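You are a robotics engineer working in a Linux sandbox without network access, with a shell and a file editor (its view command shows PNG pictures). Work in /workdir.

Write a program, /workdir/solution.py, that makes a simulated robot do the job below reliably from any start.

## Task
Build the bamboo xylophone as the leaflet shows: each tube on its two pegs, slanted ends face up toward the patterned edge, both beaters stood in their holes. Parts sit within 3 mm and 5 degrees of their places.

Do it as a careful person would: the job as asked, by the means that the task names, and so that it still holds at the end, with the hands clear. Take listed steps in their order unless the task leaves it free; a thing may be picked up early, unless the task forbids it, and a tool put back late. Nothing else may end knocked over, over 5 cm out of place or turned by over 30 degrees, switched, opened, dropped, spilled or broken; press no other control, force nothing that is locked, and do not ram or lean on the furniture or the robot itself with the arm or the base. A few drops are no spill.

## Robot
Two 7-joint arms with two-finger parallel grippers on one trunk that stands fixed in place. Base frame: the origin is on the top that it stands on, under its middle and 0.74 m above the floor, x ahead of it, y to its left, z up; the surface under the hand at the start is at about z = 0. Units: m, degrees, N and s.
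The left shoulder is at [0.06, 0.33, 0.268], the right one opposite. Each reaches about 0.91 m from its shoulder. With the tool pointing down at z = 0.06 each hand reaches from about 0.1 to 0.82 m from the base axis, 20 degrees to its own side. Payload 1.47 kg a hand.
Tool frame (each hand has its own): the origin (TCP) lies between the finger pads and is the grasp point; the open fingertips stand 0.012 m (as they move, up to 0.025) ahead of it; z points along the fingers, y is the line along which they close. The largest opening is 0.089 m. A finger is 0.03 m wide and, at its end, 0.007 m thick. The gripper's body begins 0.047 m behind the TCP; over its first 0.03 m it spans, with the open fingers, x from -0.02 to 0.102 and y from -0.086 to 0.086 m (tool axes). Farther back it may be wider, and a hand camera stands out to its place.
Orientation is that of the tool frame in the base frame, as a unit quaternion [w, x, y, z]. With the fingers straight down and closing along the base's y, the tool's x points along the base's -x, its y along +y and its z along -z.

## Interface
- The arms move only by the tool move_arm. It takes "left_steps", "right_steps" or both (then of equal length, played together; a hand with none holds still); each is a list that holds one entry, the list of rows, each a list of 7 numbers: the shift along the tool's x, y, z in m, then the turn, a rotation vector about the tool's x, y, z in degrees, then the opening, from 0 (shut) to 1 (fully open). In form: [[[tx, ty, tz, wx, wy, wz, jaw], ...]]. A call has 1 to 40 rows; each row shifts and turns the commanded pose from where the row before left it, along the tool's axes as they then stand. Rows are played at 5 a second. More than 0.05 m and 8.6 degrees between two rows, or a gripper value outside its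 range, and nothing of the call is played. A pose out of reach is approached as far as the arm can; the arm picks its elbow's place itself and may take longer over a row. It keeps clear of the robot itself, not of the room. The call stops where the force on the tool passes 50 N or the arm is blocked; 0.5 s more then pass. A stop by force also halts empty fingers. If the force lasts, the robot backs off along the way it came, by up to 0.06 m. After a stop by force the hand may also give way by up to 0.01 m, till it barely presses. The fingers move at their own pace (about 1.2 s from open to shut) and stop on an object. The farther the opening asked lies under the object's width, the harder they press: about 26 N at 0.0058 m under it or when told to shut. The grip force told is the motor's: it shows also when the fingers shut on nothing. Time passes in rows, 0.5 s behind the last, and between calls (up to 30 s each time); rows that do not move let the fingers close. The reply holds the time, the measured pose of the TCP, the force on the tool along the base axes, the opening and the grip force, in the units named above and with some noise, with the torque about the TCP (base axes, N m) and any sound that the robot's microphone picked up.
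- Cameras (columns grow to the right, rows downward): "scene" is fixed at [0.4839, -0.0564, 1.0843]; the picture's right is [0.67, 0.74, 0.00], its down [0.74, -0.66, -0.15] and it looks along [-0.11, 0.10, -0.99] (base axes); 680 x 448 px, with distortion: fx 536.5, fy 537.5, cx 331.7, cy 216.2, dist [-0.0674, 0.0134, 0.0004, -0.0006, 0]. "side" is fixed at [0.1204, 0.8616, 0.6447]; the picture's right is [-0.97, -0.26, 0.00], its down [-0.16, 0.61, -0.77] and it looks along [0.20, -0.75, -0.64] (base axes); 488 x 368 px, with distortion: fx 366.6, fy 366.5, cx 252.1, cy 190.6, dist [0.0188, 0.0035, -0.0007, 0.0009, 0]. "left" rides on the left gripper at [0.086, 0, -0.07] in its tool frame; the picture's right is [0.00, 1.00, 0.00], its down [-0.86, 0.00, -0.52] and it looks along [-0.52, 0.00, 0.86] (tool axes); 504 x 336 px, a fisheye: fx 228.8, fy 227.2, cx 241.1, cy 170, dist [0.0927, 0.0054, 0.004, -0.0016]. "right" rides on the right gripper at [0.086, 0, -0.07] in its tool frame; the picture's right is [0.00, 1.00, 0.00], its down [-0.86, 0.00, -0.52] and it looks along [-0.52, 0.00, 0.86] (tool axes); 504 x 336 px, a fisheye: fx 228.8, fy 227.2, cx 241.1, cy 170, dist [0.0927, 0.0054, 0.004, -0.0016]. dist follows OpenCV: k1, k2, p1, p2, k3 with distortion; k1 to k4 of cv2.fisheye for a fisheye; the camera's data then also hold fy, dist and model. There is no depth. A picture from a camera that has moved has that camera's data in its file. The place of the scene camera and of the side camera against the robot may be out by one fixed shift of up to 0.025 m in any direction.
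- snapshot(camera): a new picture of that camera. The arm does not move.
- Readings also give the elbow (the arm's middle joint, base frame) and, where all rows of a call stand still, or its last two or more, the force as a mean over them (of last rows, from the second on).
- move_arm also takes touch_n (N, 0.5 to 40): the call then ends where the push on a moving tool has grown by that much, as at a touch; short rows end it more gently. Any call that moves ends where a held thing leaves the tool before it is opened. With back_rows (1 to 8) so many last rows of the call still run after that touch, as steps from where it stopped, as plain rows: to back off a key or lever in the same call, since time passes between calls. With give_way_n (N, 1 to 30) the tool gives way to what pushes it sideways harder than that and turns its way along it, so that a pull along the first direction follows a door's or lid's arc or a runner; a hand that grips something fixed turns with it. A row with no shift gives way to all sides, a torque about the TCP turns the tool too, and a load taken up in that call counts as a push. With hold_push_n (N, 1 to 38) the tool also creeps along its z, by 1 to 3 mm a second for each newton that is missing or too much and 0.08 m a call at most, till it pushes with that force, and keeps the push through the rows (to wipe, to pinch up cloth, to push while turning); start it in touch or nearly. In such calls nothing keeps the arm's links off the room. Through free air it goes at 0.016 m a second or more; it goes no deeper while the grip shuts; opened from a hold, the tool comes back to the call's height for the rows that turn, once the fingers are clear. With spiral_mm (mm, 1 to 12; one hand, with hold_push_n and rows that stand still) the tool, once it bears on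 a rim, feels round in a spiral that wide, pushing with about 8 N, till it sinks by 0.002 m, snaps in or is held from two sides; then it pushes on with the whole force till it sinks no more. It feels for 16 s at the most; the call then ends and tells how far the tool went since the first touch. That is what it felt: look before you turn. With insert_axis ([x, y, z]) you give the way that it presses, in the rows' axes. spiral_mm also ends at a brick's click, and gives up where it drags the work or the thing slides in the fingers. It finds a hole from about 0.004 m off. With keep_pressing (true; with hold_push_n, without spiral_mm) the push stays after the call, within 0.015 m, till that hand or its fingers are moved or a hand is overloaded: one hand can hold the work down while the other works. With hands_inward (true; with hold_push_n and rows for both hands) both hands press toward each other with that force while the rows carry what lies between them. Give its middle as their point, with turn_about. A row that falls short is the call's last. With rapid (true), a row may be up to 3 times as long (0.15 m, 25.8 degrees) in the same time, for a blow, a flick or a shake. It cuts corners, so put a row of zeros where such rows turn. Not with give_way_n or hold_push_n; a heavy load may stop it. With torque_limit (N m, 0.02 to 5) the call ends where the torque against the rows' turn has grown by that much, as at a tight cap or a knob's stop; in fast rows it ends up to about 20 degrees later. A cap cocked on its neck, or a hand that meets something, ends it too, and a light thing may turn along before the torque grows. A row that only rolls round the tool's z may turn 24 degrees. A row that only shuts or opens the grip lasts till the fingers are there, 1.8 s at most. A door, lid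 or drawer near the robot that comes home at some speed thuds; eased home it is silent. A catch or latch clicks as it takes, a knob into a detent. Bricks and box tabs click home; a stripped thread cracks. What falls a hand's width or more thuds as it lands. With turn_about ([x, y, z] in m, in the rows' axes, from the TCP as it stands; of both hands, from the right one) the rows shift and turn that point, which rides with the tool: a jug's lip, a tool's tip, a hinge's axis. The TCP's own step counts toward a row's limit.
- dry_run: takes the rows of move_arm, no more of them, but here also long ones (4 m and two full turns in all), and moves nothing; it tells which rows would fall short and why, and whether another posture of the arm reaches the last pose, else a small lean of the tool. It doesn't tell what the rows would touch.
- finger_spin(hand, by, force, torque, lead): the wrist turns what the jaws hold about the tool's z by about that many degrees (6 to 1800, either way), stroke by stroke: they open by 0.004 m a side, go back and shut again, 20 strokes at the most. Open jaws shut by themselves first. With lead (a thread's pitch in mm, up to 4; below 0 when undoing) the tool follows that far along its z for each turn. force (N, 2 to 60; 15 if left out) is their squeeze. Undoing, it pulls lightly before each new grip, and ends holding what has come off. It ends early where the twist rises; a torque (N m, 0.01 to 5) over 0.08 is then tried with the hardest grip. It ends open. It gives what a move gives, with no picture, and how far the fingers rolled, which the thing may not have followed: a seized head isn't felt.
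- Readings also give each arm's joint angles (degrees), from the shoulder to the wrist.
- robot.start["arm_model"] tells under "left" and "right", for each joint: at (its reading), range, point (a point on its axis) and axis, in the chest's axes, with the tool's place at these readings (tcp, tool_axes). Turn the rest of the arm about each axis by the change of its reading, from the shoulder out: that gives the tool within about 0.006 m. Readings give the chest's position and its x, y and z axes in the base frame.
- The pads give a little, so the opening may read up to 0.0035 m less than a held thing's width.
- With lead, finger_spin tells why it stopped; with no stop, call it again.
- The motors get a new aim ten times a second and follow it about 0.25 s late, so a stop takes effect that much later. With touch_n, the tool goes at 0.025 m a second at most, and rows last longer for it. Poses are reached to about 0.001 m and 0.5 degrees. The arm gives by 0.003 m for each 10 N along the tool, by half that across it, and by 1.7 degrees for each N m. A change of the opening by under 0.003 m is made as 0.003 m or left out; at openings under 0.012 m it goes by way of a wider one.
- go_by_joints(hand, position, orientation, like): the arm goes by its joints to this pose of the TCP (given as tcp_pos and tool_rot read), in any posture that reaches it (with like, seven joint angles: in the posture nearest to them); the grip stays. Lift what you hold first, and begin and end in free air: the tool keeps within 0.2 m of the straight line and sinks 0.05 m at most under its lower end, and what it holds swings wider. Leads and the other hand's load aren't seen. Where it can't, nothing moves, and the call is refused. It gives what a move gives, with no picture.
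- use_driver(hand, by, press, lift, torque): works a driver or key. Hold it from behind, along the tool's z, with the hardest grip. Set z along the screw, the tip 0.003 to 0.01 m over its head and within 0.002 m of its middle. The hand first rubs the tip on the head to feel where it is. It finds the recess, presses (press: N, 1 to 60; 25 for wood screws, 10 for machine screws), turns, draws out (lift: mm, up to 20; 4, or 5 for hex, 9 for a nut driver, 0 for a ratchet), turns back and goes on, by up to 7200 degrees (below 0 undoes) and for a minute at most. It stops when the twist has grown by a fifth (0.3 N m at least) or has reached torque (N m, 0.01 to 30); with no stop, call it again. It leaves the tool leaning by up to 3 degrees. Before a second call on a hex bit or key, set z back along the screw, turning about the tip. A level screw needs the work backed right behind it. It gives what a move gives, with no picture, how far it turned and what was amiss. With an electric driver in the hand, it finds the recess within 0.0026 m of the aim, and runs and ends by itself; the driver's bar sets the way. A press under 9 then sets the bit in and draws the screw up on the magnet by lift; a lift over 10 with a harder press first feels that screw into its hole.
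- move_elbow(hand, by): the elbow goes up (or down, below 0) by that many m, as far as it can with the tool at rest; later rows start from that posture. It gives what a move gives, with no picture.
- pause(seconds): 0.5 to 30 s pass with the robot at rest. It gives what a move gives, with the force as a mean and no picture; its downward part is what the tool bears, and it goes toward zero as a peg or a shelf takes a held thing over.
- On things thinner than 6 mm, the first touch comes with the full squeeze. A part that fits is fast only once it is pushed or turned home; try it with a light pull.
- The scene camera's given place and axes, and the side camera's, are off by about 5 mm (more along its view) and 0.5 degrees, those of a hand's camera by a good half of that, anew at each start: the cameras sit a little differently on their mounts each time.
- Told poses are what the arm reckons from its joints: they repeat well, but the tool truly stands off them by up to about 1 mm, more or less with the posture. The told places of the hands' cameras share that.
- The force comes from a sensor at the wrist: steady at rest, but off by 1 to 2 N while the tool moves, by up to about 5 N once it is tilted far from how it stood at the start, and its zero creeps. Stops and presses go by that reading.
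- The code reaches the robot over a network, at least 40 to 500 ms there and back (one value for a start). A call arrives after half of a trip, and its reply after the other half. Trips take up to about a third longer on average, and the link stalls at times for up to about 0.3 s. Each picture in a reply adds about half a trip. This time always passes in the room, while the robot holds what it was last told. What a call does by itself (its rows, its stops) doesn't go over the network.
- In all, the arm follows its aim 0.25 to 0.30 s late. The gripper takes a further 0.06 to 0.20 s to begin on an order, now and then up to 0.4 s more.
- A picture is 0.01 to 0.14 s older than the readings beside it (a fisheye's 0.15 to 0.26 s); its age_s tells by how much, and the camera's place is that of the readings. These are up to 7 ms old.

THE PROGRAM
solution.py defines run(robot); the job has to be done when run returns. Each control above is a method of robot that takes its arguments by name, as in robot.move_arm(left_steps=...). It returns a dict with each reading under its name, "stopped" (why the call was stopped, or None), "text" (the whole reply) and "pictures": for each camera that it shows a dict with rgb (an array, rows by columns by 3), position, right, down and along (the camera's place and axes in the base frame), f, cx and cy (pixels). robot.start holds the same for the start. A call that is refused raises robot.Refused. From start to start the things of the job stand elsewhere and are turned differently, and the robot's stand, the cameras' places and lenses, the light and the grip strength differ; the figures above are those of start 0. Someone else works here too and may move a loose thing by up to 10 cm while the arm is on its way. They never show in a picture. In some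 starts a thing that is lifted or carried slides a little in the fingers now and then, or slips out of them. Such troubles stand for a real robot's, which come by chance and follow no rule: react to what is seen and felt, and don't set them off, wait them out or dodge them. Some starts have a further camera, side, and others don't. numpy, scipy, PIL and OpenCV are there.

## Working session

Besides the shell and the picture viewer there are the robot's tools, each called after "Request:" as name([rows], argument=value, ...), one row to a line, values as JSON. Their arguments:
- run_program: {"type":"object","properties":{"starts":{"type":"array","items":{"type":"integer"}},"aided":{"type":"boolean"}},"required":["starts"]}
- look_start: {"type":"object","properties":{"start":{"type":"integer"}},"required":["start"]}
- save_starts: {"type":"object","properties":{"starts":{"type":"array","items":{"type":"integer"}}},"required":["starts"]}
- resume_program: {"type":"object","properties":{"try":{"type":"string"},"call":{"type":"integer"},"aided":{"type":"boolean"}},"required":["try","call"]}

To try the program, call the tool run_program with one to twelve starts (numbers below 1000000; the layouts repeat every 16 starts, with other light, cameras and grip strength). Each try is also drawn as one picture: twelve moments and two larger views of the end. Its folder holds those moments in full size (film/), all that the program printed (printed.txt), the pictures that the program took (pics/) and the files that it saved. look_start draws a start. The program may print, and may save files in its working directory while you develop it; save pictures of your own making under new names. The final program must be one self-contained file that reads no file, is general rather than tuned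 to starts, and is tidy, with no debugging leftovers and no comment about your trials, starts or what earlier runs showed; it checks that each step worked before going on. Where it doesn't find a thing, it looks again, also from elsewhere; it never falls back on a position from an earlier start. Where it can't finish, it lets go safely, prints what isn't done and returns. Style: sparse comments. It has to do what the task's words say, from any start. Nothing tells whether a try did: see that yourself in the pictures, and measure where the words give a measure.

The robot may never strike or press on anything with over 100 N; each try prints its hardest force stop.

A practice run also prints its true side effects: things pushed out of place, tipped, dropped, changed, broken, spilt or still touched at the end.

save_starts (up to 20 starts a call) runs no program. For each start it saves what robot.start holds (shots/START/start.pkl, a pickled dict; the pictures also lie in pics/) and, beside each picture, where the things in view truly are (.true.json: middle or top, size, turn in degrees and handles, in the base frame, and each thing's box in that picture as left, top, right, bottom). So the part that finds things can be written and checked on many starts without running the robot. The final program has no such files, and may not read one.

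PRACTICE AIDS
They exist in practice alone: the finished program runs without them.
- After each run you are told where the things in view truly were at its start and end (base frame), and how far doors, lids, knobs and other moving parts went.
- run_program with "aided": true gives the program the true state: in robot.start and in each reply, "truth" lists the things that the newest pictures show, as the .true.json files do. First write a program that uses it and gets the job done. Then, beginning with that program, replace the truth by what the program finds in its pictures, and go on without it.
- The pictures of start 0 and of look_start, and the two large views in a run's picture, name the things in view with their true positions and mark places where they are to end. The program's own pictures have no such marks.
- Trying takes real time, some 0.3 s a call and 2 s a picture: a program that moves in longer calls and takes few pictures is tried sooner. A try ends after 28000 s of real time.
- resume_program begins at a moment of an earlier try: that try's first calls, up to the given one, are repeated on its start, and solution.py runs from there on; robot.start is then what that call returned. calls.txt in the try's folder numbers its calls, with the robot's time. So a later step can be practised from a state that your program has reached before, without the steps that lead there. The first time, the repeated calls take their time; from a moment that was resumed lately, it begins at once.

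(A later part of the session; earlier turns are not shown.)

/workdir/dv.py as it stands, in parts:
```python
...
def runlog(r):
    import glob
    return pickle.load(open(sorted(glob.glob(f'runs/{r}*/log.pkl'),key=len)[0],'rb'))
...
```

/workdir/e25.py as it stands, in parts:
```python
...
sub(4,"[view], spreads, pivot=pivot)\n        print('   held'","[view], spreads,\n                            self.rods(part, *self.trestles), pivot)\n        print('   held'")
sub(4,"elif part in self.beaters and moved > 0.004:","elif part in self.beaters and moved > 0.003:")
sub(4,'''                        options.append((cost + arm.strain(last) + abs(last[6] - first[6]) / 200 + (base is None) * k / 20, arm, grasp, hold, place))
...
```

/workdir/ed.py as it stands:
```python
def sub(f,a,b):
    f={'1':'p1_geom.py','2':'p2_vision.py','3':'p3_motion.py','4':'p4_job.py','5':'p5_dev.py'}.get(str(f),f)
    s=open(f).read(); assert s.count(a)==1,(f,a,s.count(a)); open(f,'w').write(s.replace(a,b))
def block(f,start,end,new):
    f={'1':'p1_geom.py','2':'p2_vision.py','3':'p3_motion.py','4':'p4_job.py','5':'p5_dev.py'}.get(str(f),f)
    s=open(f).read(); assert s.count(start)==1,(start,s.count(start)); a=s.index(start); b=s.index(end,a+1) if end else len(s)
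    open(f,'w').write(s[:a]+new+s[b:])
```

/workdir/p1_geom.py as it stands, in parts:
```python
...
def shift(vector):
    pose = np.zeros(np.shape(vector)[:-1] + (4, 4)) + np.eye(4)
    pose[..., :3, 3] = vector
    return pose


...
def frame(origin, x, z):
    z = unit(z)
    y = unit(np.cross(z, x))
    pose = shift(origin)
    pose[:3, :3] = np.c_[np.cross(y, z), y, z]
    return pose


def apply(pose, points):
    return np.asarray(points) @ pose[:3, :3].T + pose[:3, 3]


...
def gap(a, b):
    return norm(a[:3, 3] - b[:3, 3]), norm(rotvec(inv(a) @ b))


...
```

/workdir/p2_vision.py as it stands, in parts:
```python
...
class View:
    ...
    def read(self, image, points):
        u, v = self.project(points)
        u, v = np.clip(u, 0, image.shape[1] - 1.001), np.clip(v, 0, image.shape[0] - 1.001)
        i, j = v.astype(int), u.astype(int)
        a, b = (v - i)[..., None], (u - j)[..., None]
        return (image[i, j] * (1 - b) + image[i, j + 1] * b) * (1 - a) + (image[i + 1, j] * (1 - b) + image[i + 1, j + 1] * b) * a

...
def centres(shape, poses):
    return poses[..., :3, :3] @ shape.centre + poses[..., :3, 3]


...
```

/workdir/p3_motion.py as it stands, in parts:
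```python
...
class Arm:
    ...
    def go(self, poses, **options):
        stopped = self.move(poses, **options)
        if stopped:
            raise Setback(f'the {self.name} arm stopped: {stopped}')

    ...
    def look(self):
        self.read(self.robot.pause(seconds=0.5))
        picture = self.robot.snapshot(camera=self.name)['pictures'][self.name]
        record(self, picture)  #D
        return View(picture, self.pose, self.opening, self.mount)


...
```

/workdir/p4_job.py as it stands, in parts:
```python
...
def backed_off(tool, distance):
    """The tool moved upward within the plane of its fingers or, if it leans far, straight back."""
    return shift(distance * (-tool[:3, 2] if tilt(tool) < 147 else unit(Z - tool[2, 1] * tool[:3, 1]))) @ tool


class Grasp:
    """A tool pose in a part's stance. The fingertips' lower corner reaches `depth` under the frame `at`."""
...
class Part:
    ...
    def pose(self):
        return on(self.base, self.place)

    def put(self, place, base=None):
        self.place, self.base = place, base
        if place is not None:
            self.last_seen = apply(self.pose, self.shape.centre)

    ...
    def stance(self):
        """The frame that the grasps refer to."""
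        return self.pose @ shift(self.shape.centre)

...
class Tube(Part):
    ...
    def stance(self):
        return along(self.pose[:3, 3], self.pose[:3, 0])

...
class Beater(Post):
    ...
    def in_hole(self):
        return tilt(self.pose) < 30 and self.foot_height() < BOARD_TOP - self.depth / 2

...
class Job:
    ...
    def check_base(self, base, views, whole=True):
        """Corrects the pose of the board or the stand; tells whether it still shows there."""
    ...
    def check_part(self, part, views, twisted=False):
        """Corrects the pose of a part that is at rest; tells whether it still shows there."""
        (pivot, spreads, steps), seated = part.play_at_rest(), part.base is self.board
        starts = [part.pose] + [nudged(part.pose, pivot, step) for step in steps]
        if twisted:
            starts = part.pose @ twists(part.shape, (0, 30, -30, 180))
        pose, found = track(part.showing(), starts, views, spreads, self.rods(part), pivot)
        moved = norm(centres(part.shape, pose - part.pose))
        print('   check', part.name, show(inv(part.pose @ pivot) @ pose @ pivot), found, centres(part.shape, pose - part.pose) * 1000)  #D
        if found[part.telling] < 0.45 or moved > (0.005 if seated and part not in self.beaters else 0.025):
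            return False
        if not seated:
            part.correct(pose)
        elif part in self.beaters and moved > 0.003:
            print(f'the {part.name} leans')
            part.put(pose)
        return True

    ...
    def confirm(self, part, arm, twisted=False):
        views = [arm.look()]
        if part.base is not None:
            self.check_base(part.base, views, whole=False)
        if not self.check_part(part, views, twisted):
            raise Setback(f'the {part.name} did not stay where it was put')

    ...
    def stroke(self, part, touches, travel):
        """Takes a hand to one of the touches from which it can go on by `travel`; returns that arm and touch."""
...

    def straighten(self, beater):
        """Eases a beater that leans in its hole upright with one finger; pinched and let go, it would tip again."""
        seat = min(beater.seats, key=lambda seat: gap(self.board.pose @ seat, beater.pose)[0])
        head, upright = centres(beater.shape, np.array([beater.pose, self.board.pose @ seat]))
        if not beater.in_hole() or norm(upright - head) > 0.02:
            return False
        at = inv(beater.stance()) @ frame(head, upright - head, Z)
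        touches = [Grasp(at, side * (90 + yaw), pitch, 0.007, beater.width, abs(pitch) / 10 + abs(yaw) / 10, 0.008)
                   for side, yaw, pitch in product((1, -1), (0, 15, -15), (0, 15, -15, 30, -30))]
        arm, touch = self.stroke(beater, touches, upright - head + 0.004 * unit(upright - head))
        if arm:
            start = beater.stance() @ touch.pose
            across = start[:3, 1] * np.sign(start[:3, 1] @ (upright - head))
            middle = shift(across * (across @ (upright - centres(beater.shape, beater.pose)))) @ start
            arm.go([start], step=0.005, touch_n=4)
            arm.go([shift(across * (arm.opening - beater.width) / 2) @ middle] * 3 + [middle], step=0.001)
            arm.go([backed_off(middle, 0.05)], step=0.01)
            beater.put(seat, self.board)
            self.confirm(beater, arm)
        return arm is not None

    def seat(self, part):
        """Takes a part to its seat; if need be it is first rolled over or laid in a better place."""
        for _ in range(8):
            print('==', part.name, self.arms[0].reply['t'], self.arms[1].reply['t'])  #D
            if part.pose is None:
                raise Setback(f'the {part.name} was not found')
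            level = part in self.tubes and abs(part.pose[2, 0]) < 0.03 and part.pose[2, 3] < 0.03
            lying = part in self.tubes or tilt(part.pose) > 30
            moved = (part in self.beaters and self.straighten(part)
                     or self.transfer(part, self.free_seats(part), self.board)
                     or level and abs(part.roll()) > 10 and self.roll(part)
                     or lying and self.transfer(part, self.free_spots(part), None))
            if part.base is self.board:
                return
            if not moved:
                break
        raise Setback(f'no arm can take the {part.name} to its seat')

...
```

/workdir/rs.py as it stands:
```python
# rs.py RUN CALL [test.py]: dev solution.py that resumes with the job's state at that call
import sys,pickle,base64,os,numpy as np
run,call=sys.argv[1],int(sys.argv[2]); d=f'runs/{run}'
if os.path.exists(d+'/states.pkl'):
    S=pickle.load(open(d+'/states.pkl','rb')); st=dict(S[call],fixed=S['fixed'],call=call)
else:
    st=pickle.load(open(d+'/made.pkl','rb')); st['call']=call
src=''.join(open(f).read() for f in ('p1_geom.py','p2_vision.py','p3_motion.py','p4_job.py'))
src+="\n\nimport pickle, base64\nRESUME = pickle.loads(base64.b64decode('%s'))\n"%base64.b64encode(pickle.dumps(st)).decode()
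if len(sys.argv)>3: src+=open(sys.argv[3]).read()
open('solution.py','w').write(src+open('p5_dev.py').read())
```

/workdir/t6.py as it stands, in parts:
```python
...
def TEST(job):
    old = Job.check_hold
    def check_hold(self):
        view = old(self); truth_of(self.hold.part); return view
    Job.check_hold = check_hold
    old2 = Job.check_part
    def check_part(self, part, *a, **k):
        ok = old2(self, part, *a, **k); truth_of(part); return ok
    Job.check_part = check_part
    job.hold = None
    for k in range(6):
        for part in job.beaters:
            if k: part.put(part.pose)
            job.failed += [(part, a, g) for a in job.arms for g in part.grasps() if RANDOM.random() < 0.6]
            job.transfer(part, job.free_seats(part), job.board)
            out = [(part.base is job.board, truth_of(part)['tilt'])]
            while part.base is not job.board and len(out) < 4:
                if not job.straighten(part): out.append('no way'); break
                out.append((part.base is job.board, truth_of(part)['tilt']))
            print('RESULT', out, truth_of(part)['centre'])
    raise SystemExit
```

```bash
cd /workdir && cat > e26.py <<'E'
from dv import *
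import sys
L=runlog(sys.argv[1])
txt=open(f'runs/{sys.argv[1]}/dev.txt').read().splitlines()
for i,l in enumerate(txt):
    if 'check beater' in l or 'RESULT' in l or 'base board' in l and 'pic' in l or 'TRUE' in l and 'check' in txt[i-1]+txt[i-2] or 'off' in l: print(l[:170])
E
python3 e26.py 017_start11 | sed -n 1,90p
```

```text
   [pic 0 c550 t=1028]   check beater 1 [-0.    0.    0.   -0.    0.39 -0.85] [0.67 0.89 0.  ] [ 1.51 -0.65 -0.05]
      TRUE - est [ 0.09 -0.02  2.18] tilt 2 est 2.4 [0.004, 0.122] [0.376, -0.136, 0.063]
   [pic 1 c553 t=1034]   check beater 1 [ 0.    0.    0.   -0.    0.4  -0.21] [0.67 0.89 0.  ] [ 0.38 -0.69 -0.03]
      TRUE - est [-0.1   0.32  2.19] tilt 2 est 2.8 [0.004, 0.122] [0.376, -0.136, 0.063]
   [pic 6 c576 t=1075]   base board [-0.   -0.01  0.01  0.01 -0.    0.  ] [0.84 0.   0.  ]
   check beater 1 [ 0.   -0.    0.    0.   -0.04 -0.3 ] [0.67 0.89 0.  ] [ 0.34  0.4  -0.  ]
      TRUE - est [-0.38 -0.04  0.01] tilt 0 est 0.0 [0.004, 0.122] [0.323, 0.21, 0.063]
      TRUE - est [-0.38 -0.04  0.01] tilt 0 est 0.0 [0.004, 0.122] [0.323, 0.21, 0.063]
RESULT [(True, 0)] [0.323, 0.21, 0.063]
   [pic 7 c584 t=1088]   check beater 2 [ 0.    0.01 -0.   -0.    1.23 -0.14] [0.67 0.89 0.  ] [ 0.3  -2.16 -0.05]
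      TRUE - est [2.69 1.13 2.39] tilt 2 est 4.4 [0.004, 0.122] [0.328, -0.137, 0.063]
   [pic 8 c587 t=1093]   check beater 2 [-0.    0.    0.   -0.    0.19  0.  ] [0.67 0.89 0.  ] [ 0.   -0.33 -0.01]
      TRUE - est [2.69 1.3  2.39] tilt 2 est 4.5 [0.004, 0.122] [0.328, -0.137, 0.063]
   [pic 13 c609 t=1133]   base board [-0.    0.26 -0.12  0.1  -0.01 -0.  ] [0.74 0.   0.  ]
   check beater 2 [-0.   -0.    0.    0.03 -2.21 -1.26] [0.67 0.89 0.  ] [-0.95  4.37 -0.1 ]
      TRUE - est [-0.04 -0.19  0.05] tilt 2 est 2.5 [0.004, 0.122] [0.373, 0.209, 0.063]
   [pic 14 c617 t=1145]   check beater 2 [ 0.   -0.   -0.   -0.   -0.24  0.2 ] [0.67 0.89 0.  ] [-0.54  0.08 -0.01]
      TRUE - est [ 0.23 -0.23  0.05] tilt 2 est 2.7 [0.004, 0.122] [0.373, 0.209, 0.063]
   [pic 15 c620 t=1150]   check beater 2 [-0.    0.   -0.   -0.    0.07 -0.42] [0.67 0.89 0.  ] [ 0.63  0.39 -0.01]
      TRUE - est [-0.09 -0.43  0.06] tilt 2 est 2.8 [0.004, 0.122] [0.373, 0.209, 0.063]
   [pic 16 c626 t=1162]   base board [-0.15 -0.4  -0.05 -0.03 -0.01 -0.  ] [0.86 0.   0.  ]
   check beater 2 [ 0.    0.   -0.    0.03  0.08 -6.01] [0.67 0.89 0.  ] [10.51 -0.7  -0.55]
      TRUE - est [-0.48  0.18  0.35] tilt 6 est 6.0 [0.003, 0.123] [0.378, 0.207, 0.063]
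   [pic 17 c633 t=1174]   check beater 2 [-0.    0.    0.    0.    0.25  0.27] [0.67 0.89 0.  ] [-0.5  -0.41  0.05]
      TRUE - est [-0.23  0.39  0.33] tilt 6 est 5.8 [0.003, 0.123] [0.378, 0.207, 0.063]
   [pic 18 c636 t=1179]   check beater 2 [-0.    0.    0.   -0.    0.28 -0.03] [0.67 0.89 0.  ] [ 0.04 -0.49 -0.01]
      TRUE - est [-0.25  0.63  0.33] tilt 6 est 5.8 [0.003, 0.123] [0.378, 0.207, 0.063]
   [pic 19 c642 t=1192]   base board [ 0.    0.03  0.03 -0.03  0.01  0.01] [0.79 0.   0.  ]
   check beater 2 [0.   0.   0.   0.01 3.24 0.39] [0.67 0.89 0.  ] [-0.99 -5.65 -0.16]
      TRUE - est [ 0.2 -0.3  0.1] tilt 3 est 3.3 [0.004, 0.122] [0.373, 0.204, 0.063]
   [pic 20 c649 t=1203]   check beater 2 [ 0.    0.    0.   -0.   -0.38  0.36] [0.67 0.89 0.  ] [-0.59  0.7   0.03]
      TRUE - est [ 0.5  -0.66  0.09] tilt 3 est 3.0 [0.004, 0.122] [0.373, 0.204, 0.063]
   [pic 21 c652 t=1208]   check beater 2 [ 0.   -0.    0.    0.    0.    0.29] [0.67 0.89 0.  ] [-0.5   0.02 -0.01]
      TRUE - est [ 0.75 -0.67  0.09] tilt 3 est 3.0 [0.004, 0.122] [0.373, 0.204, 0.063]
   [pic 22 c658 t=1220]   base board [-0.02 -0.12  0.02 -0.06 -0.   -0.  ] [0.76 0.   0.  ]
   check beater 2 [ 0.01  0.   -0.   -0.03  0.34 -5.18] [0.67 0.89 0.  ] [ 9.04 -1.1  -0.41]
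      TRUE - est [0.16 0.42 0.21] tilt 5 est 5.2 [0.003, 0.123] [0.378, 0.207, 0.063]
RESULT [(False, 2), (False, 6), (False, 3), (False, 5)] [0.378, 0.207, 0.063]
   [pic 23 c667 t=1239]   check beater 1 [ 0.    0.   -0.    0.   -0.37 -0.19] [0.67 0.89 0.  ] [-0.19  0.71 -0.  ]
      TRUE - est [-0.29 -0.25  0.01] tilt 0 est 0.4 [0.004, 0.122] [0.323, 0.21, 0.063]
   [pic 24 c670 t=1244]   check beater 1 [-0.   -0.   -0.    0.    0.11  0.1 ] [0.67 0.89 0.  ] [-0.01 -0.27  0.  ]
      TRUE - est [-0.28 -0.12  0.01] tilt 0 est 0.3 [0.004, 0.122] [0.323, 0.21, 0.063]
   [pic 29 c692 t=1277]   base board [ 0.01  0.66 -0.03  0.22  0.    0.  ] [0.82 0.   0.  ]
   check beater 1 [ 0.01  0.   -0.    0.02 -0.48 -7.53] [0.67 0.85 0.  ] [ 9.25  9.45 -0.88]
      TRUE - est [-0.19  0.5   0.78] tilt 8 est 7.6 [0.003, 0.122] [0.328, 0.215, 0.063]
   [pic 30 c700 t=1289]   check beater 1 [-0.    0.   -0.   -0.    0.1  -0.18] [0.67 0.89 0.  ] [ 0.34  0.08 -0.04]
      TRUE - est [-0.36  0.46  0.8 ] tilt 8 est 7.7 [0.003, 0.122] [0.328, 0.215, 0.063]
   [pic 31 c703 t=1294]   check beater 1 [-0.   -0.   -0.    0.   -0.33 -0.03] [0.67 0.89 0.  ] [-0.34  0.47 -0.01]
      TRUE - est [-0.19  0.23  0.81] tilt 8 est 7.8 [0.003, 0.122] [0.328, 0.215, 0.063]
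   [pic 32 c709 t=1307]   base board [-0.3  -0.46 -0.05 -0.22  0.01  0.  ] [0.79 0.   0.  ]
   check beater 1 [ 0.   -0.   -0.    0.    0.35  0.23] [0.67 0.89 0.  ] [-0.44 -0.59 -0.  ]
      TRUE - est [-0.58 -1.14  0.37] tilt 0 est 0.0 [0.004, 0.122] [0.323, 0.209, 0.063]
      TRUE - est [-0.58 -1.14  0.37] tilt 0 est 0.0 [0.004, 0.122] [0.323, 0.209, 0.063]
RESULT [(False, 8), (True, 0)] [0.323, 0.209, 0.063]
   [pic 33 c717 t=1318]   check beater 2 [ 0.   -0.   -0.    0.   -0.1  -0.54] [0.67 0.89 0.  ] [ 0.96  0.11 -0.09]
      TRUE - est [-0.32  0.36  0.26] tilt 6 est 5.7 [0.003, 0.123] [0.378, 0.207, 0.063]
   [pic 34 c720 t=1323]   check beater 2 [ 0.   -0.   -0.   -0.    0.14 -0.01] [0.67 0.89 0.  ] [-0.   -0.25 -0.  ]
      TRUE - est [-0.32  0.48  0.26] tilt 6 est 5.7 [0.003, 0.123] [0.378, 0.207, 0.063]
   [pic 39 c742 t=1357]   base board [ 0.11  0.25 -0.02  0.09 -0.01 -0.  ] [0.82 0.   0.  ]
   check beater 2 [ 0.   -0.    0.   -0.06 -2.58  2.59] [0.67 0.89 0.  ] [-6.41  0.32 -0.2 ]
      TRUE - est [-0.64 -0.07  0.13] tilt 3 est 3.7 [0.004, 0.122] [0.37, 0.207, 0.063]
   [pic 40 c750 t=1370]   check beater 2 [-0.   -0.   -0.   -0.    0.18 -0.1 ] [0.67 0.89 0.  ] [ 0.34 -0.12  0.02]
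      TRUE - est [-0.81 -0.01  0.12] tilt 3 est 3.5 [0.004, 0.122] [0.37, 0.207, 0.063]
   [pic 41 c753 t=1375]   check beater 2 [-0.   -0.   -0.    0.    0.02  0.06] [0.67 0.89 0.  ] [-0.05 -0.09 -0.  ]
      TRUE - est [-0.78  0.03  0.12] tilt 3 est 3.5 [0.004, 0.122] [0.37, 0.207, 0.063]
   [pic 42 c759 t=1387]   base board [-0.16 -1.22 -0.23 -0.31  0.   -0.  ] [0.74 0.   0.  ]
   check beater 2 [-0.   -0.01 -0.    0.   -0.51 -0.72] [0.67 0.89 0.  ] [ 1.31  0.83 -0.01]
      TRUE - est [0.67 0.04 0.26] tilt 1 est 0.0 [0.004, 0.122] [0.374, 0.207, 0.063]
      TRUE - est [0.67 0.04 0.26] tilt 1 est 0.0 [0.004, 0.122] [0.374, 0.207, 0.063]
RESULT [(False, 3), (True, 1)] [0.374, 0.207, 0.063]
   [pic 43 c767 t=1400]   check beater 1 [0.   0.   0.   0.   0.36 0.1 ] [0.67 0.89 0.  ] [-0.21 -0.62 -0.  ]
      TRUE - est [-0.3  -0.52  0.26] tilt 0 est 0.4 [0.004, 0.122] [0.323, 0.209, 0.063]
   [pic 44 c770 t=1405]   check beater 1 [ 0.   -0.   -0.   -0.   -0.09  0.07] [0.67 0.89 0.  ] [-0.11  0.17  0.  ]
      TRUE - est [-0.25 -0.6   0.26] tilt 0 est 0.3 [0.004, 0.122] [0.323, 0.209, 0.063]
   [pic 49 c792 t=1439]   base board [ 0.   -0.12  0.07  0.07  0.02 -0.  ] [0.81 0.   0.  ]
   check beater 1 [-0.   -0.   -0.    0.01  0.53  6.34] [0.67 0.89 0.  ] [-7.67 -8.11 -0.62]
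      TRUE - est [0.6  0.21 0.6 ] tilt 6 est 6.4 [0.003, 0.123] [0.32, 0.206, 0.063]
   [pic 50 c800 t=1451]   check beater 1 [ 0.   -0.   -0.    0.   -0.09 -0.34] [0.67 0.89 0.  ] [0.33 0.51 0.06]
      TRUE - est [ 0.43 -0.04  0.57] tilt 6 est 6.0 [0.003, 0.123] [0.32, 0.206, 0.063]
   [pic 51 c803 t=1456]   check beater 1 [-0.    0.   -0.   -0.    0.2  -0.02] [0.67 0.89 0.  ] [ 0.26 -0.24  0.  ]
      TRUE - est [0.3  0.08 0.57] tilt 6 est 6.0 [0.003, 0.123] [0.32, 0.206, 0.063]
   [pic 52 c809 t=1470]   base board [ 0.09  0.25 -0.06  0.03 -0.01  0.01] [0.79 0.   0.  ]
   check beater 1 [ 0.01 -0.   -0.    0.01  4.2  -1.37] [0.67 0.89 0.  ] [ 2.01 -7.49 -0.3 ]
      TRUE - est [0.57 0.   0.52] tilt 4 est 4.4 [0.003, 0.123] [0.325, 0.206, 0.063]
   [pic 53 c816 t=1480]   check beater 1 [-0.    0.   -0.   -0.   -0.07  0.1 ] [0.67 0.89 0.  ] [-0.17  0.13  0.01]
      TRUE - est [ 0.66 -0.06  0.52] tilt 4 est 4.3 [0.003, 0.123] [0.325, 0.206, 0.063]
   [pic 54 c819 t=1485]   check beater 1 [ 0.    0.   -0.   -0.    0.04 -0.15] [0.67 0.89 0.  ] [ 0.26 -0.09 -0.01]
      TRUE - est [ 0.53 -0.02  0.52] tilt 4 est 4.4 [0.003, 0.123] [0.325, 0.206, 0.063]
   [pic 55 c825 t=1497]   base board [ 0.   -0.22  0.11 -0.1   0.01 -0.01] [0.81 0.   0.  ]
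   check beater 1 [ 0.    0.   -0.    0.01 -0.63 -1.88] [0.67 0.89 0.  ] [ 3.36  0.92 -0.06]
```

```bash
cd /workdir && cat > e27.py <<'E'
from ed import *
sub(4,"elif part in self.beaters and moved > 0.003:","elif part in self.beaters and moved > 0.0044:")
block(4,"    def straighten(self","    def seat(",'''    def straighten(self, beater):
        """Eases a beater that leans in its square hole just past upright, so that it rests on the side where its foot is."""
        seat = min(beater.seats, key=lambda seat: gap(self.board.pose @ seat, beater.pose)[0])
        head, upright = centres(beater.shape, np.array([beater.pose, self.board.pose @ seat]))
        if not beater.in_hole() or norm(upright - head) > 0.02:
            return False
        push = max([*self.board.pose[:3, :2].T, *-self.board.pose[:3, :2].T], key=lambda axis: axis @ (upright - head))
        at = inv(beater.stance()) @ frame(head, push, Z)
        touches = [Grasp(at, side * (90 + yaw), pitch, 0.007, beater.width, abs(pitch) / 10 + abs(yaw) / 5, 0.008)
                   for side, yaw, pitch in product((1, -1), (0, 15, -15), (0, 15, -15, 30, -30))]
        arm, touch = self.stroke(beater, touches, push * (push @ (upright - head) + 0.006))
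        if arm:
            head = centres(beater.shape, beater.pose)
            start = shift(head) @ frame(0 * Z, push, Z) @ inv(at) @ touch.pose
            past = shift(push * (push @ (upright - head) + 0.002)) @ start
            arm.go([start], step=0.005, touch_n=4)
            end = shift(push * (arm.opening - beater.width) / 2) @ past
            arm.go([end], step=0.001)
            print('   pushed', push, push @ (arm.pose - end)[:3, 3] * 1000, arm.opening)  #D
            arm.go([past, backed_off(past, 0.05)], step=0.004)
            beater.put(seat, self.board)
            self.confirm(beater, arm)
        return arm is not None

''')
E
python3 e27.py && sed -i 's/len(out) < 4/len(out) < 5/; s/range(6)/range(7)/' t6.py && python3 rs.py 012_start11 542 t6.py
```

```text
(no output)
```

Request:
resume_program(try="012_start11", call=542, aided=true)

```text
start 11: the program ran to its end; ended at 2418 s after 827 calls; force stops 0; side effects: none; picture: runs/018_start11/film.png
truly, at the start (base frame, m): xylophone board middle [0.341, 0.082, 0.009], turned -93.0 degrees; trestle middle [0.329, -0.261, 0.07], turned -89.0 degrees; beater middle [0.328, -0.137, 0.063], turned -89.0 degrees; trestle middle [0.377, -0.26, 0.07], turned -89.0 degrees; beater middle [0.376, -0.136, 0.063], turned -89.0 degrees; pink banded bamboo tube middle [0.391, 0.4, 0.009], turned -73.0 degrees; purple banded bamboo tube middle [0.212, -0.229, 0.009], turned 79.0 degrees; blue banded bamboo tube middle [0.543, 0.11, 0.009], turned -162.0 degrees; teal banded bamboo tube middle [0.35, 0.53, 0.009], turned -167.0 degrees; green banded bamboo tube middle [0.169, -0.077, 0.009], turned -21.0 degrees; yellow banded bamboo tube middle [0.169, 0.119, 0.009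], turned -148.0 degrees; orange banded bamboo tube middle [0.285, 0.273, 0.009], turned 91.0 degrees; red banded bamboo tube middle [0.229, 0.329, 0.009], turned -101.0 degrees; lantern leaflet middle [0.551, -0.28, 0.133], turned 90.0 degrees; trestle stand middle [0.352, -0.247, 0.009], turned -89.0 degrees; lantern roof middle [0.75, -0.08, 0.031], turned 90.0 degrees
truly, at the end (base frame, m): xylophone board middle [0.341, 0.082, 0.009], turned -93.0 degrees; trestle middle [0.302, 0.082, 0.07], turned -100.0 degrees; beater middle [0.373, 0.207, 0.063], turned -10.0 degrees; trestle middle [0.381, 0.078, 0.07], turned -87.0 degrees; beater middle [0.323, 0.21, 0.063], turned 127.0 degrees; pink banded bamboo tube middle [0.346, 0.18, 0.066], turned -93.0 degrees; purple banded bamboo tube middle [0.345, 0.151, 0.074], turned -93.0 degrees; blue banded bamboo tube middle [0.344, 0.124, 0.082], turned -93.0 degrees; teal banded bamboo tube middle [0.343, 0.096, 0.09], turned -93.0 degrees; green banded bamboo tube middle [0.341, 0.067, 0.098], turned -93.0 degrees; yellow banded bamboo tube middle [0.339, 0.04, 0.106], turned -93.0 degrees; orange banded bamboo tube middle [0.338, 0.012, 0.114], turned -93.0 degrees; red banded bamboo tube middle [0.337, -0.016, 0.122], turned -93.0 degrees; xylophone leaflet middle [0.559, 0.48, 0.133], turned -90.0 degrees; grooved post middle [0.715, 0.275, 0.073], turned 90.0 degrees; spindle middle [0.715, 0.235, 0.047], turned 90.0 degrees
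the beater 1 leans
RESULT [(False, 6), (False, 5), (False, 3), (False, 2), (True, 2)] [0.322, 0.211, 0.063]
the beater 2 leans
the beater 2 leans
the beater 2 leans
RESULT [(False, 4), (False, 5), (False, 3), (True, 0)] [0.373, 0.207, 0.063]
RESULT [(True, 1)] [0.324, 0.21, 0.063]
RESULT [(True, 1)] [0.373, 0.207, 0.063]
cpu 47 pics 164
```

```bash
cd /workdir && grep -e 'RESULT' -e '^   check beater' -e pushed -e 'down .*\] \[' runs/018_start11/dev.txt | sed 's/check beater . \[[^]]*\]/chk/; s/stopped.*//' | cut -c1-120; tail -3 runs/018_start11/dev.txt
```

```text
   down 0.0 0.0 [-0.16  0.45 -1.39] [-0.1 -0.7  1.7] 
   chk [0.67 0.89 0.  ] [ 1.28  0.46 -0.01]
RESULT [(True, 0)] [0.324, 0.21, 0.063]
   down 0.0 0.0 [-0.17  0.79 -1.48] [-0.1 -0.6  1.7] 
   chk [0.67 0.89 0.  ] [ 7.81  5.85 -0.47]
   pushed [-1.    0.05  0.  ] -0.6558030076775595 0.0245
   chk [0.67 0.89 0.  ] [-0.25  7.58 -0.29]
   pushed [-0.05 -1.   -0.  ] -0.10716819889047187 0.0245
   chk [0.67 0.89 0.  ] [ 0.61  0.78 -0.  ]
RESULT [(False, 5), (False, 4), (True, 1)] [0.374, 0.207, 0.063]
   down 0.0 0.0 [-0.37  0.33  0.38] [-0.4 -0.4  0.7] 
   chk [0.67 0.89 0.  ] [ 5.64  5.8  -0.33]
   pushed [-0.06 -1.    0.  ] -0.3898530603148963 0.0235
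   chk [0.67 0.89 0.  ] [ 5.96 -2.81 -0.21]
   pushed [-1.    0.05 -0.  ] 0.28289778428125384 0.0235
   chk [0.67 0.89 0.  ] [-4.04 -4.14 -0.17]
   pushed [ 0.06  1.   -0.  ] -0.8675947211118097 0.0235
   chk [0.67 0.89 0.  ] [-4.4   1.21 -0.11]
   pushed [ 1.   -0.06  0.  ] -0.004974470785435935 0.0235
   chk [0.67 0.89 0.  ] [ 2.19  6.19 -0.22]
RESULT [(False, 4), (False, 4), (False, 3), (False, 2), (False, 4)] [0.325, 0.213, 0.063]
   down 0.0 0.0 [ 0.69 -0.5  -0.15] [ 0.1 -0.5  0.5] 
   chk [0.67 0.89 0.  ] [-0.4   1.52 -0.01]
RESULT [(True, 1)] [0.373, 0.208, 0.063]
   down 0.0 0.0 [ 0.43 -0.04 -0.23] [ 0.  -0.3  1.2] 
   chk [0.67 0.89 0.  ] [ 4.04  6.48 -0.29]
   pushed [-0.05 -1.    0.  ] -0.987804615169694 0.0245
   chk [0.67 0.89 0.  ] [ 4.43 -1.33 -0.1 ]
   pushed [-1.    0.05 -0.  ] 0.6502894210651797 0.0245
   chk [0.67 0.89 0.  ] [-3.53  0.16 -0.06]
RESULT [(False, 4), (False, 3), (True, 2)] [0.322, 0.21, 0.063]
   down 0.0 0.0 [ 0.45 -0.19  0.06] [ 0.2 -0.1  1.2] 
   chk [0.67 0.88 0.  ] [-8.95  7.88 -0.71]
   pushed [ 1.   -0.06  0.  ] 0.8572147194186679 0.0235
   chk [0.67 0.89 0.  ] [ 4.19  8.65 -0.46]
   pushed [-0.06 -1.    0.  ] 0.8485011465066523 0.0235
   chk [0.67 0.89 0.  ] [ 3.84 -3.23 -0.13]
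   pushed [-1.    0.06 -0.  ] -0.06206566662820904 0.0235
   chk [0.67 0.89 0.  ] [-3.66 -3.35 -0.12]
   pushed [ 0.06  1.   -0.  ] 0.7465458906520481 0.0235
   chk [0.67 0.89 0.  ] [-8.77  6.04 -0.57]
RESULT [(False, 6), (False, 5), (False, 3), (False, 3), (False, 6)] [0.369, 0.21, 0.063]
   down 0.0 0.0 [-0.01 -0.14 -0.29] [ 0.  -0.6  1.7] 
   chk [0.   0.89 0.  ] [ 5.62  7.53 -0.44]
   pushed [-0.06 -1.    0.  ] 0.016088382148679213 0.0245
   chk [0.67 0.89 0.  ] [ 8.03 -2.65 -0.36]
   pushed [-1.    0.05 -0.  ] 0.12601493719151563 0.0245
   chk [0.67 0.89 0.  ] [-2.8  -2.85 -0.08]
RESULT [(False, 6), (False, 4), (True, 2)] [0.322, 0.208, 0.063]
   down 0.0 0.0 [0.3  0.09 0.52] [0.1 0.4 1.6] 
   chk [0.67 0.89 0.  ] [ 0.62  1.04 -0.01]
RESULT [(True, 0)] [0.374, 0.208, 0.063]
   down 0.0 0.0 [ 0.25 -0.22  0.58] [0.  0.2 1.5] 
   chk [0.67 0.89 0.  ] [ 2.55  9.84 -0.52]
   pushed [-0.05 -1.    0.  ] 0.0692754572751639 0.0235
   chk [0.67 0.89 0.  ] [ 0.58 -1.69 -0.02]
RESULT [(False, 6), (True, 1)] [0.324, 0.209, 0.063]
   down 0.0 0.0 [-0.03  0.16  0.32] [-0.3  0.1  1.3] 
   chk [0.67 0.89 0.  ] [-0.4   0.56 -0.  ]
RESULT [(True, 0)] [0.373, 0.207, 0.063]
   down 0.0 0.0 [-0.42 -0.14  0.12] [0.2 0.2 1.5] 
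   chk [0.67 0.89 0.  ] [ 5.91  8.5  -0.54]
   pushed [-0.06 -1.    0.  ] 1.1284835324884737 0.0245
   chk [0.67 0.89 0.  ] [ 7.76 -4.17 -0.38]
   pushed [-1.    0.05 -0.  ] 0.33928516348670473 0.0245
   chk [0.67 0.89 0.  ] [-2.79 -4.37 -0.13]
   pushed [ 0.06  1.   -0.  ] 0.157607686457402 0.0245
   chk [0.67 0.89 0.  ] [-2.65  3.72 -0.11]
   pushed [-0.05 -1.    0.  ] -0.8114869533631451 0.0245
   chk [0.67 0.89 0.  ] [-3.1   2.59 -0.08]
RESULT [(False, 6), (False, 5), (False, 3), (False, 2), (True, 2)] [0.322, 0.211, 0.063]
   down 0.0 0.0 [ 0.14 -0.7   0.35] [0.1 0.4 1.8] 
   chk [0.   0.89 0.  ] [ 2.16  6.54 -0.24]
   pushed [-0.06 -1.    0.  ] 0.5188958395162979 0.0235
   chk [0.67 0.89 0.  ] [ 7.47 -2.71 -0.31]
   pushed [-1.    0.06 -0.  ] -0.6871359227789119 0.0235
   chk [0.67 0.89 0.  ] [-0.77 -4.59 -0.11]
   pushed [ 0.05  1.   -0.  ] 0.10910994406262597 0.0235
   chk [0.67 0.89 0.  ] [-1.21  0.2  -0.01]
RESULT [(False, 4), (False, 5), (False, 3), (True, 0)] [0.373, 0.207, 0.063]
   down 0.0 0.0 [-0.07  0.43 -0.  ] [ 0.2 -0.6  2.3] 
   chk [0.67 0.89 0.  ] [ 0.39  0.46 -0.  ]
RESULT [(True, 1)] [0.324, 0.21, 0.063]
   down 0.0 0.0 [0.25 0.43 0.7 ] [ 0.4 -0.8  2.3] 
   chk [0.67 0.89 0.  ] [ 0.31  0.82 -0.  ]
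RESULT [(True, 1)] [0.373, 0.207, 0.063]
      TRUE - est [-0.17  0.1   0.  ] tilt 1 est 0.0 [0.004, 0.122] [0.373, 0.207, 0.063]
      TRUE - est [-0.17  0.1   0.  ] tilt 1 est 0.0 [0.004, 0.122] [0.373, 0.207, 0.063]
RESULT [(True, 1)] [0.373, 0.207, 0.063]
```

```bash
cd /workdir && cat > e28.py <<'E'
from ed import *
sub(4,"moved > 0.0044:","moved > 0.004:")
block(4,"        arm, touch = self.stroke(beater","    def seat(",'''        arm, touch = self.stroke(beater, touches, push * (push @ (upright - head) + 0.006))
        if arm:
            arm.go([shift(centres(beater.shape, beater.pose)) @ frame(0 * Z, push, Z) @ inv(at) @ touch.pose], step=0.005, touch_n=4)
            self.check_base(self.board, [arm.look()], whole=False)
            end = centres(beater.shape, self.board.pose @ seat) + push * (0.0012 + (arm.opening - beater.width) / 2)
            for short in (0.002, 0):
                arm.go([shift(push * (push @ (end - apply(arm.pose, centres(beater.shape, inv(at @ touch.pose) * 0 + np.eye(4)) * 0)) - short)) @ arm.aim], step=0.001)
            print('   pushed', push, push @ (arm.pose[:3, 3] - end) * 1000, arm.opening)  #D
            aside = shift(-0.003 * push) @ arm.aim
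            arm.go([aside, backed_off(aside, 0.05)], step=0.004)
            beater.put(seat, self.board)
            self.confirm(beater, arm)
        return arm is not None

''')
sub(4,'''                arm.go([shift(push * (push @ (end - apply(arm.pose, centres(beater.shape, inv(at @ touch.pose) * 0 + np.eye(4)) * 0)) - short)) @ arm.aim], step=0.001)
''','''                middle = apply(arm.pose @ inv(touch.pose), at[:3, 3])
                arm.go([shift(push * (push @ (end - middle) - short)) @ arm.aim], step=0.001)
''')
sub(4,"push @ (arm.pose[:3, 3] - end) * 1000","push @ (apply(arm.pose @ inv(touch.pose), at[:3, 3]) - end) * 1000")
E
python3 e28.py && python3 rs.py 012_start11 542 t6.py
```

```text
(no output)
```

Request:
resume_program(try="012_start11", call=542, aided=true)

```text
start 11: the program ran to its end; ended at 2596 s after 950 calls; force stops 0; side effects: none; picture: runs/019_start11/film.png
truly, at the start (base frame, m): xylophone board middle [0.341, 0.082, 0.009], turned -93.0 degrees; trestle middle [0.329, -0.261, 0.07], turned -89.0 degrees; beater middle [0.328, -0.137, 0.063], turned -89.0 degrees; trestle middle [0.377, -0.26, 0.07], turned -89.0 degrees; beater middle [0.376, -0.136, 0.063], turned -89.0 degrees; pink banded bamboo tube middle [0.391, 0.4, 0.009], turned -73.0 degrees; purple banded bamboo tube middle [0.212, -0.229, 0.009], turned 79.0 degrees; blue banded bamboo tube middle [0.543, 0.11, 0.009], turned -162.0 degrees; teal banded bamboo tube middle [0.35, 0.53, 0.009], turned -167.0 degrees; green banded bamboo tube middle [0.169, -0.077, 0.009], turned -21.0 degrees; yellow banded bamboo tube middle [0.169, 0.119, 0.009], turned -148.0 degrees; orange banded bamboo tube middle [0.285, 0.273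, 0.009], turned 91.0 degrees; red banded bamboo tube middle [0.229, 0.329, 0.009], turned -101.0 degrees; lantern leaflet middle [0.551, -0.28, 0.133], turned 90.0 degrees; trestle stand middle [0.352, -0.247, 0.009], turned -89.0 degrees; lantern roof middle [0.75, -0.08, 0.031], turned 90.0 degrees
truly, at the end (base frame, m): xylophone board middle [0.341, 0.082, 0.009], turned -93.0 degrees; trestle middle [0.302, 0.082, 0.07], turned -100.0 degrees; beater middle [0.373, 0.211, 0.063], turned -48.0 degrees; trestle middle [0.381, 0.078, 0.07], turned -87.0 degrees; beater middle [0.323, 0.21, 0.063], turned 88.0 degrees; pink banded bamboo tube middle [0.346, 0.18, 0.066], turned -93.0 degrees; purple banded bamboo tube middle [0.345, 0.151, 0.074], turned -93.0 degrees; blue banded bamboo tube middle [0.344, 0.124, 0.082], turned -93.0 degrees; teal banded bamboo tube middle [0.343, 0.096, 0.09], turned -93.0 degrees; green banded bamboo tube middle [0.341, 0.067, 0.098], turned -93.0 degrees; yellow banded bamboo tube middle [0.339, 0.04, 0.106], turned -93.0 degrees; orange banded bamboo tube middle [0.338, 0.012, 0.114], turned -93.0 degrees; red banded bamboo tube middle [0.337, -0.016, 0.122], turned -93.0 degrees; xylophone leaflet middle [0.559, 0.48, 0.133], turned -90.0 degrees; grooved post middle [0.715, 0.275, 0.073], turned 90.0 degrees; spindle middle [0.715, 0.235, 0.047], turned 90.0 degrees
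RESULT [(True, 0)] [0.374, 0.207, 0.063]
RESULT [(True, 0)] [0.323, 0.21, 0.063]
the beater 2 leans
the beater 2 leans
the beater 2 leans
the beater 2 leans
the beater 2 leans
RESULT [(False, 6), (False, 4), (False, 2), (False, 6), (False, 4)] [0.373, 0.211, 0.063]
cpu 53 pics 198
```

```bash
cd /workdir && grep -e 'RESULT' -e '^   check beater' -e pushed runs/019_start11/dev.txt | sed 's/check beater . \[[^]]*\]/chk/; s/stopped.*//' | cut -c1-120; tail -3 runs/019_start11/dev.txt
```

```text
   chk [0.67 0.89 0.  ] [11.19 -0.2  -0.62]
   pushed [-1.    0.05  0.  ] 0.14389157110926637 0.0245
   chk [0.67 0.89 0.  ] [-1.19 -0.06 -0.01]
RESULT [(False, 6), (True, 0)] [0.323, 0.21, 0.063]
   chk [0.67 0.89 0.  ] [-0.21  1.23 -0.01]
RESULT [(True, 1)] [0.373, 0.208, 0.063]
   chk [0.67 0.89 0.  ] [-7.28  9.42 -0.71]
   pushed [-0.06 -1.   -0.  ] 0.572890909672004 0.0235
   chk [0.67 0.89 0.  ] [-10.1   -0.67  -0.51]
   pushed [ 1.   -0.06  0.  ] -0.09018771760581691 0.0235
   chk [0.67 0.89 0.  ] [ 1.66 10.06 -0.52]
   pushed [-0.05 -1.    0.  ] -0.7542050841043523 0.0235
   chk [0.67 0.89 0.  ] [-10.18   0.16  -0.52]
   pushed [ 1.   -0.06  0.  ] 0.29208121058363673 0.0235
   chk [0.67 0.89 0.  ] [-0.52 -0.4  -0.  ]
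RESULT [(False, 7), (False, 6), (False, 6), (False, 6), (True, 0)] [0.323, 0.209, 0.063]
   chk [0.67 0.89 0.  ] [-1.86  0.02 -0.02]
RESULT [(True, 1)] [0.373, 0.207, 0.063]
   chk [0.67 0.89 0.  ] [ 7.06  8.   -0.57]
   pushed [-0.05 -1.    0.  ] -0.18266739717908664 0.0245
   chk [0.67 0.89 0.  ] [ 8.19 -1.2  -0.34]
   pushed [-1.    0.06 -0.  ] -0.01430707728656255 0.0245
   chk [0.44 0.89 0.  ] [-0.6  -0.91 -0.01]
RESULT [(False, 6), (False, 5), (True, 0)] [0.323, 0.209, 0.063]
   chk [0.67 0.89 0.  ] [ 9.42  2.15 -0.46]
   pushed [-1.    0.06 -0.  ] -0.09849198665070488 0.0245
   chk [0.67 0.89 0.  ] [-0.57  5.55 -0.16]
   pushed [-0.05 -1.    0.  ] -0.547664165228134 0.0245
   chk [0.67 0.89 0.  ] [-0.6  -4.85 -0.12]
   pushed [ 0.06  1.   -0.  ] -0.26810059473220976 0.0245
   chk [0.67 0.89 0.  ] [-2.59  5.18 -0.17]
   pushed [-0.05 -1.    0.  ] -0.5216047941752984 0.0245
   chk [0.67 0.89 0.  ] [ 9.29  1.46 -0.44]
RESULT [(False, 6), (False, 3), (False, 3), (False, 3), (False, 6)] [0.378, 0.208, 0.063]
   chk [0.   0.89 0.  ] [ 7.66  3.29 -0.35]
   pushed [-1.    0.05  0.  ] 0.6539617006666324 0.0245
   chk [0.67 0.89 0.  ] [-2.28  5.19 -0.16]
   pushed [-0.06 -1.   -0.  ] 0.02122666571158354 0.0245
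   chk [0.56 0.89 0.  ] [-1.85 -3.35 -0.07]
RESULT [(False, 5), (False, 3), (True, 2)] [0.322, 0.208, 0.063]
   chk [0.67 0.88 0.  ] [ 9.87  0.45 -0.49]
   pushed [-1.    0.06 -0.  ] 0.17839271102138385 0.0245
   chk [0.67 0.89 0.  ] [ 7.26  1.3  -0.27]
   pushed [-1.    0.05  0.  ] 0.5530357680537299 0.0245
   chk [0.67 0.89 0.  ] [-1.19 10.46 -0.56]
   pushed [-0.06 -1.    0.  ] 0.30603794415431584 0.0245
   chk [0.67 0.89 0.  ] [ 9.3   1.9  -0.45]
   pushed [-1.    0.06 -0.  ] -0.7806742420004209 0.0245
   chk [0.67 0.89 0.  ] [ 0.27  9.55 -0.46]
RESULT [(False, 6), (False, 4), (False, 6), (False, 6), (False, 5)] [0.373, 0.212, 0.063]
   chk [0.67 0.89 0.  ] [ 3.68  9.58 -0.53]
   pushed [-0.06 -1.    0.  ] 0.4064861910492207 0.0235
   chk [0.67 0.89 0.  ] [ 4.58 -1.5  -0.11]
   pushed [-1.    0.06 -0.  ] 0.7003546462511758 0.0235
   chk [0.67 0.89 0.  ] [-5.49 11.45 -0.8 ]
   pushed [-0.06 -1.   -0.  ] -0.02282430352279516 0.0235
   chk [0.67 0.89 0.  ] [-8.49  0.14 -0.36]
   pushed [ 1.   -0.06  0.  ] 0.5206635910618024 0.0235
   chk [0.67 0.89 0.  ] [ 0.58 -0.67 -0.  ]
RESULT [(False, 6), (False, 2), (False, 7), (False, 5), (True, 0)] [0.324, 0.209, 0.063]
   chk [0.67 0.89 0.  ] [ 0.92 -0.05 -0.  ]
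RESULT [(True, 0)] [0.374, 0.207, 0.063]
   chk [0.67 0.89 0.  ] [-0.31 -0.1  -0.  ]
RESULT [(True, 0)] [0.323, 0.21, 0.063]
   chk [0.67 0.89 0.  ] [ 0.63  0.2  -0.  ]
RESULT [(True, 0)] [0.374, 0.207, 0.063]
   chk [0.67 0.89 0.  ] [-0.97 -0.27 -0.01]
RESULT [(True, 0)] [0.323, 0.21, 0.063]
   chk [0.   0.89 0.  ] [ 9.11  2.35 -0.44]
   pushed [-1.    0.06  0.  ] 0.10436011523656952 0.0245
   chk [0.67 0.89 0.  ] [-0.71  6.94 -0.24]
   pushed [-0.05 -1.   -0.  ] -0.10184909881279054 0.0245
   chk [0.67 0.89 0.  ] [ 0.92 -4.69 -0.11]
   pushed [ 0.05  1.   -0.  ] 0.45175896562147455 0.0245
   chk [0.67 0.89 0.  ] [ 9.88  4.86 -0.6 ]
   pushed [-1.    0.05  0.  ] -0.7940220822407651 0.0245
   chk [0.67 0.89 0.  ] [ 0.05  7.21 -0.26]
RESULT [(False, 6), (False, 4), (False, 2), (False, 6), (False, 4)] [0.373, 0.211, 0.063]
      TRUE - est [-0.14  0.01  0.17] tilt 4 est 4.1 [0.003, 0.123] [0.373, 0.211, 0.063]
      TRUE - est [-0.14  0.01  0.17] tilt 4 est 4.1 [0.003, 0.123] [0.373, 0.211, 0.063]
RESULT [(False, 6), (False, 4), (False, 2), (False, 6), (False, 4)] [0.373, 0.211, 0.063]
```

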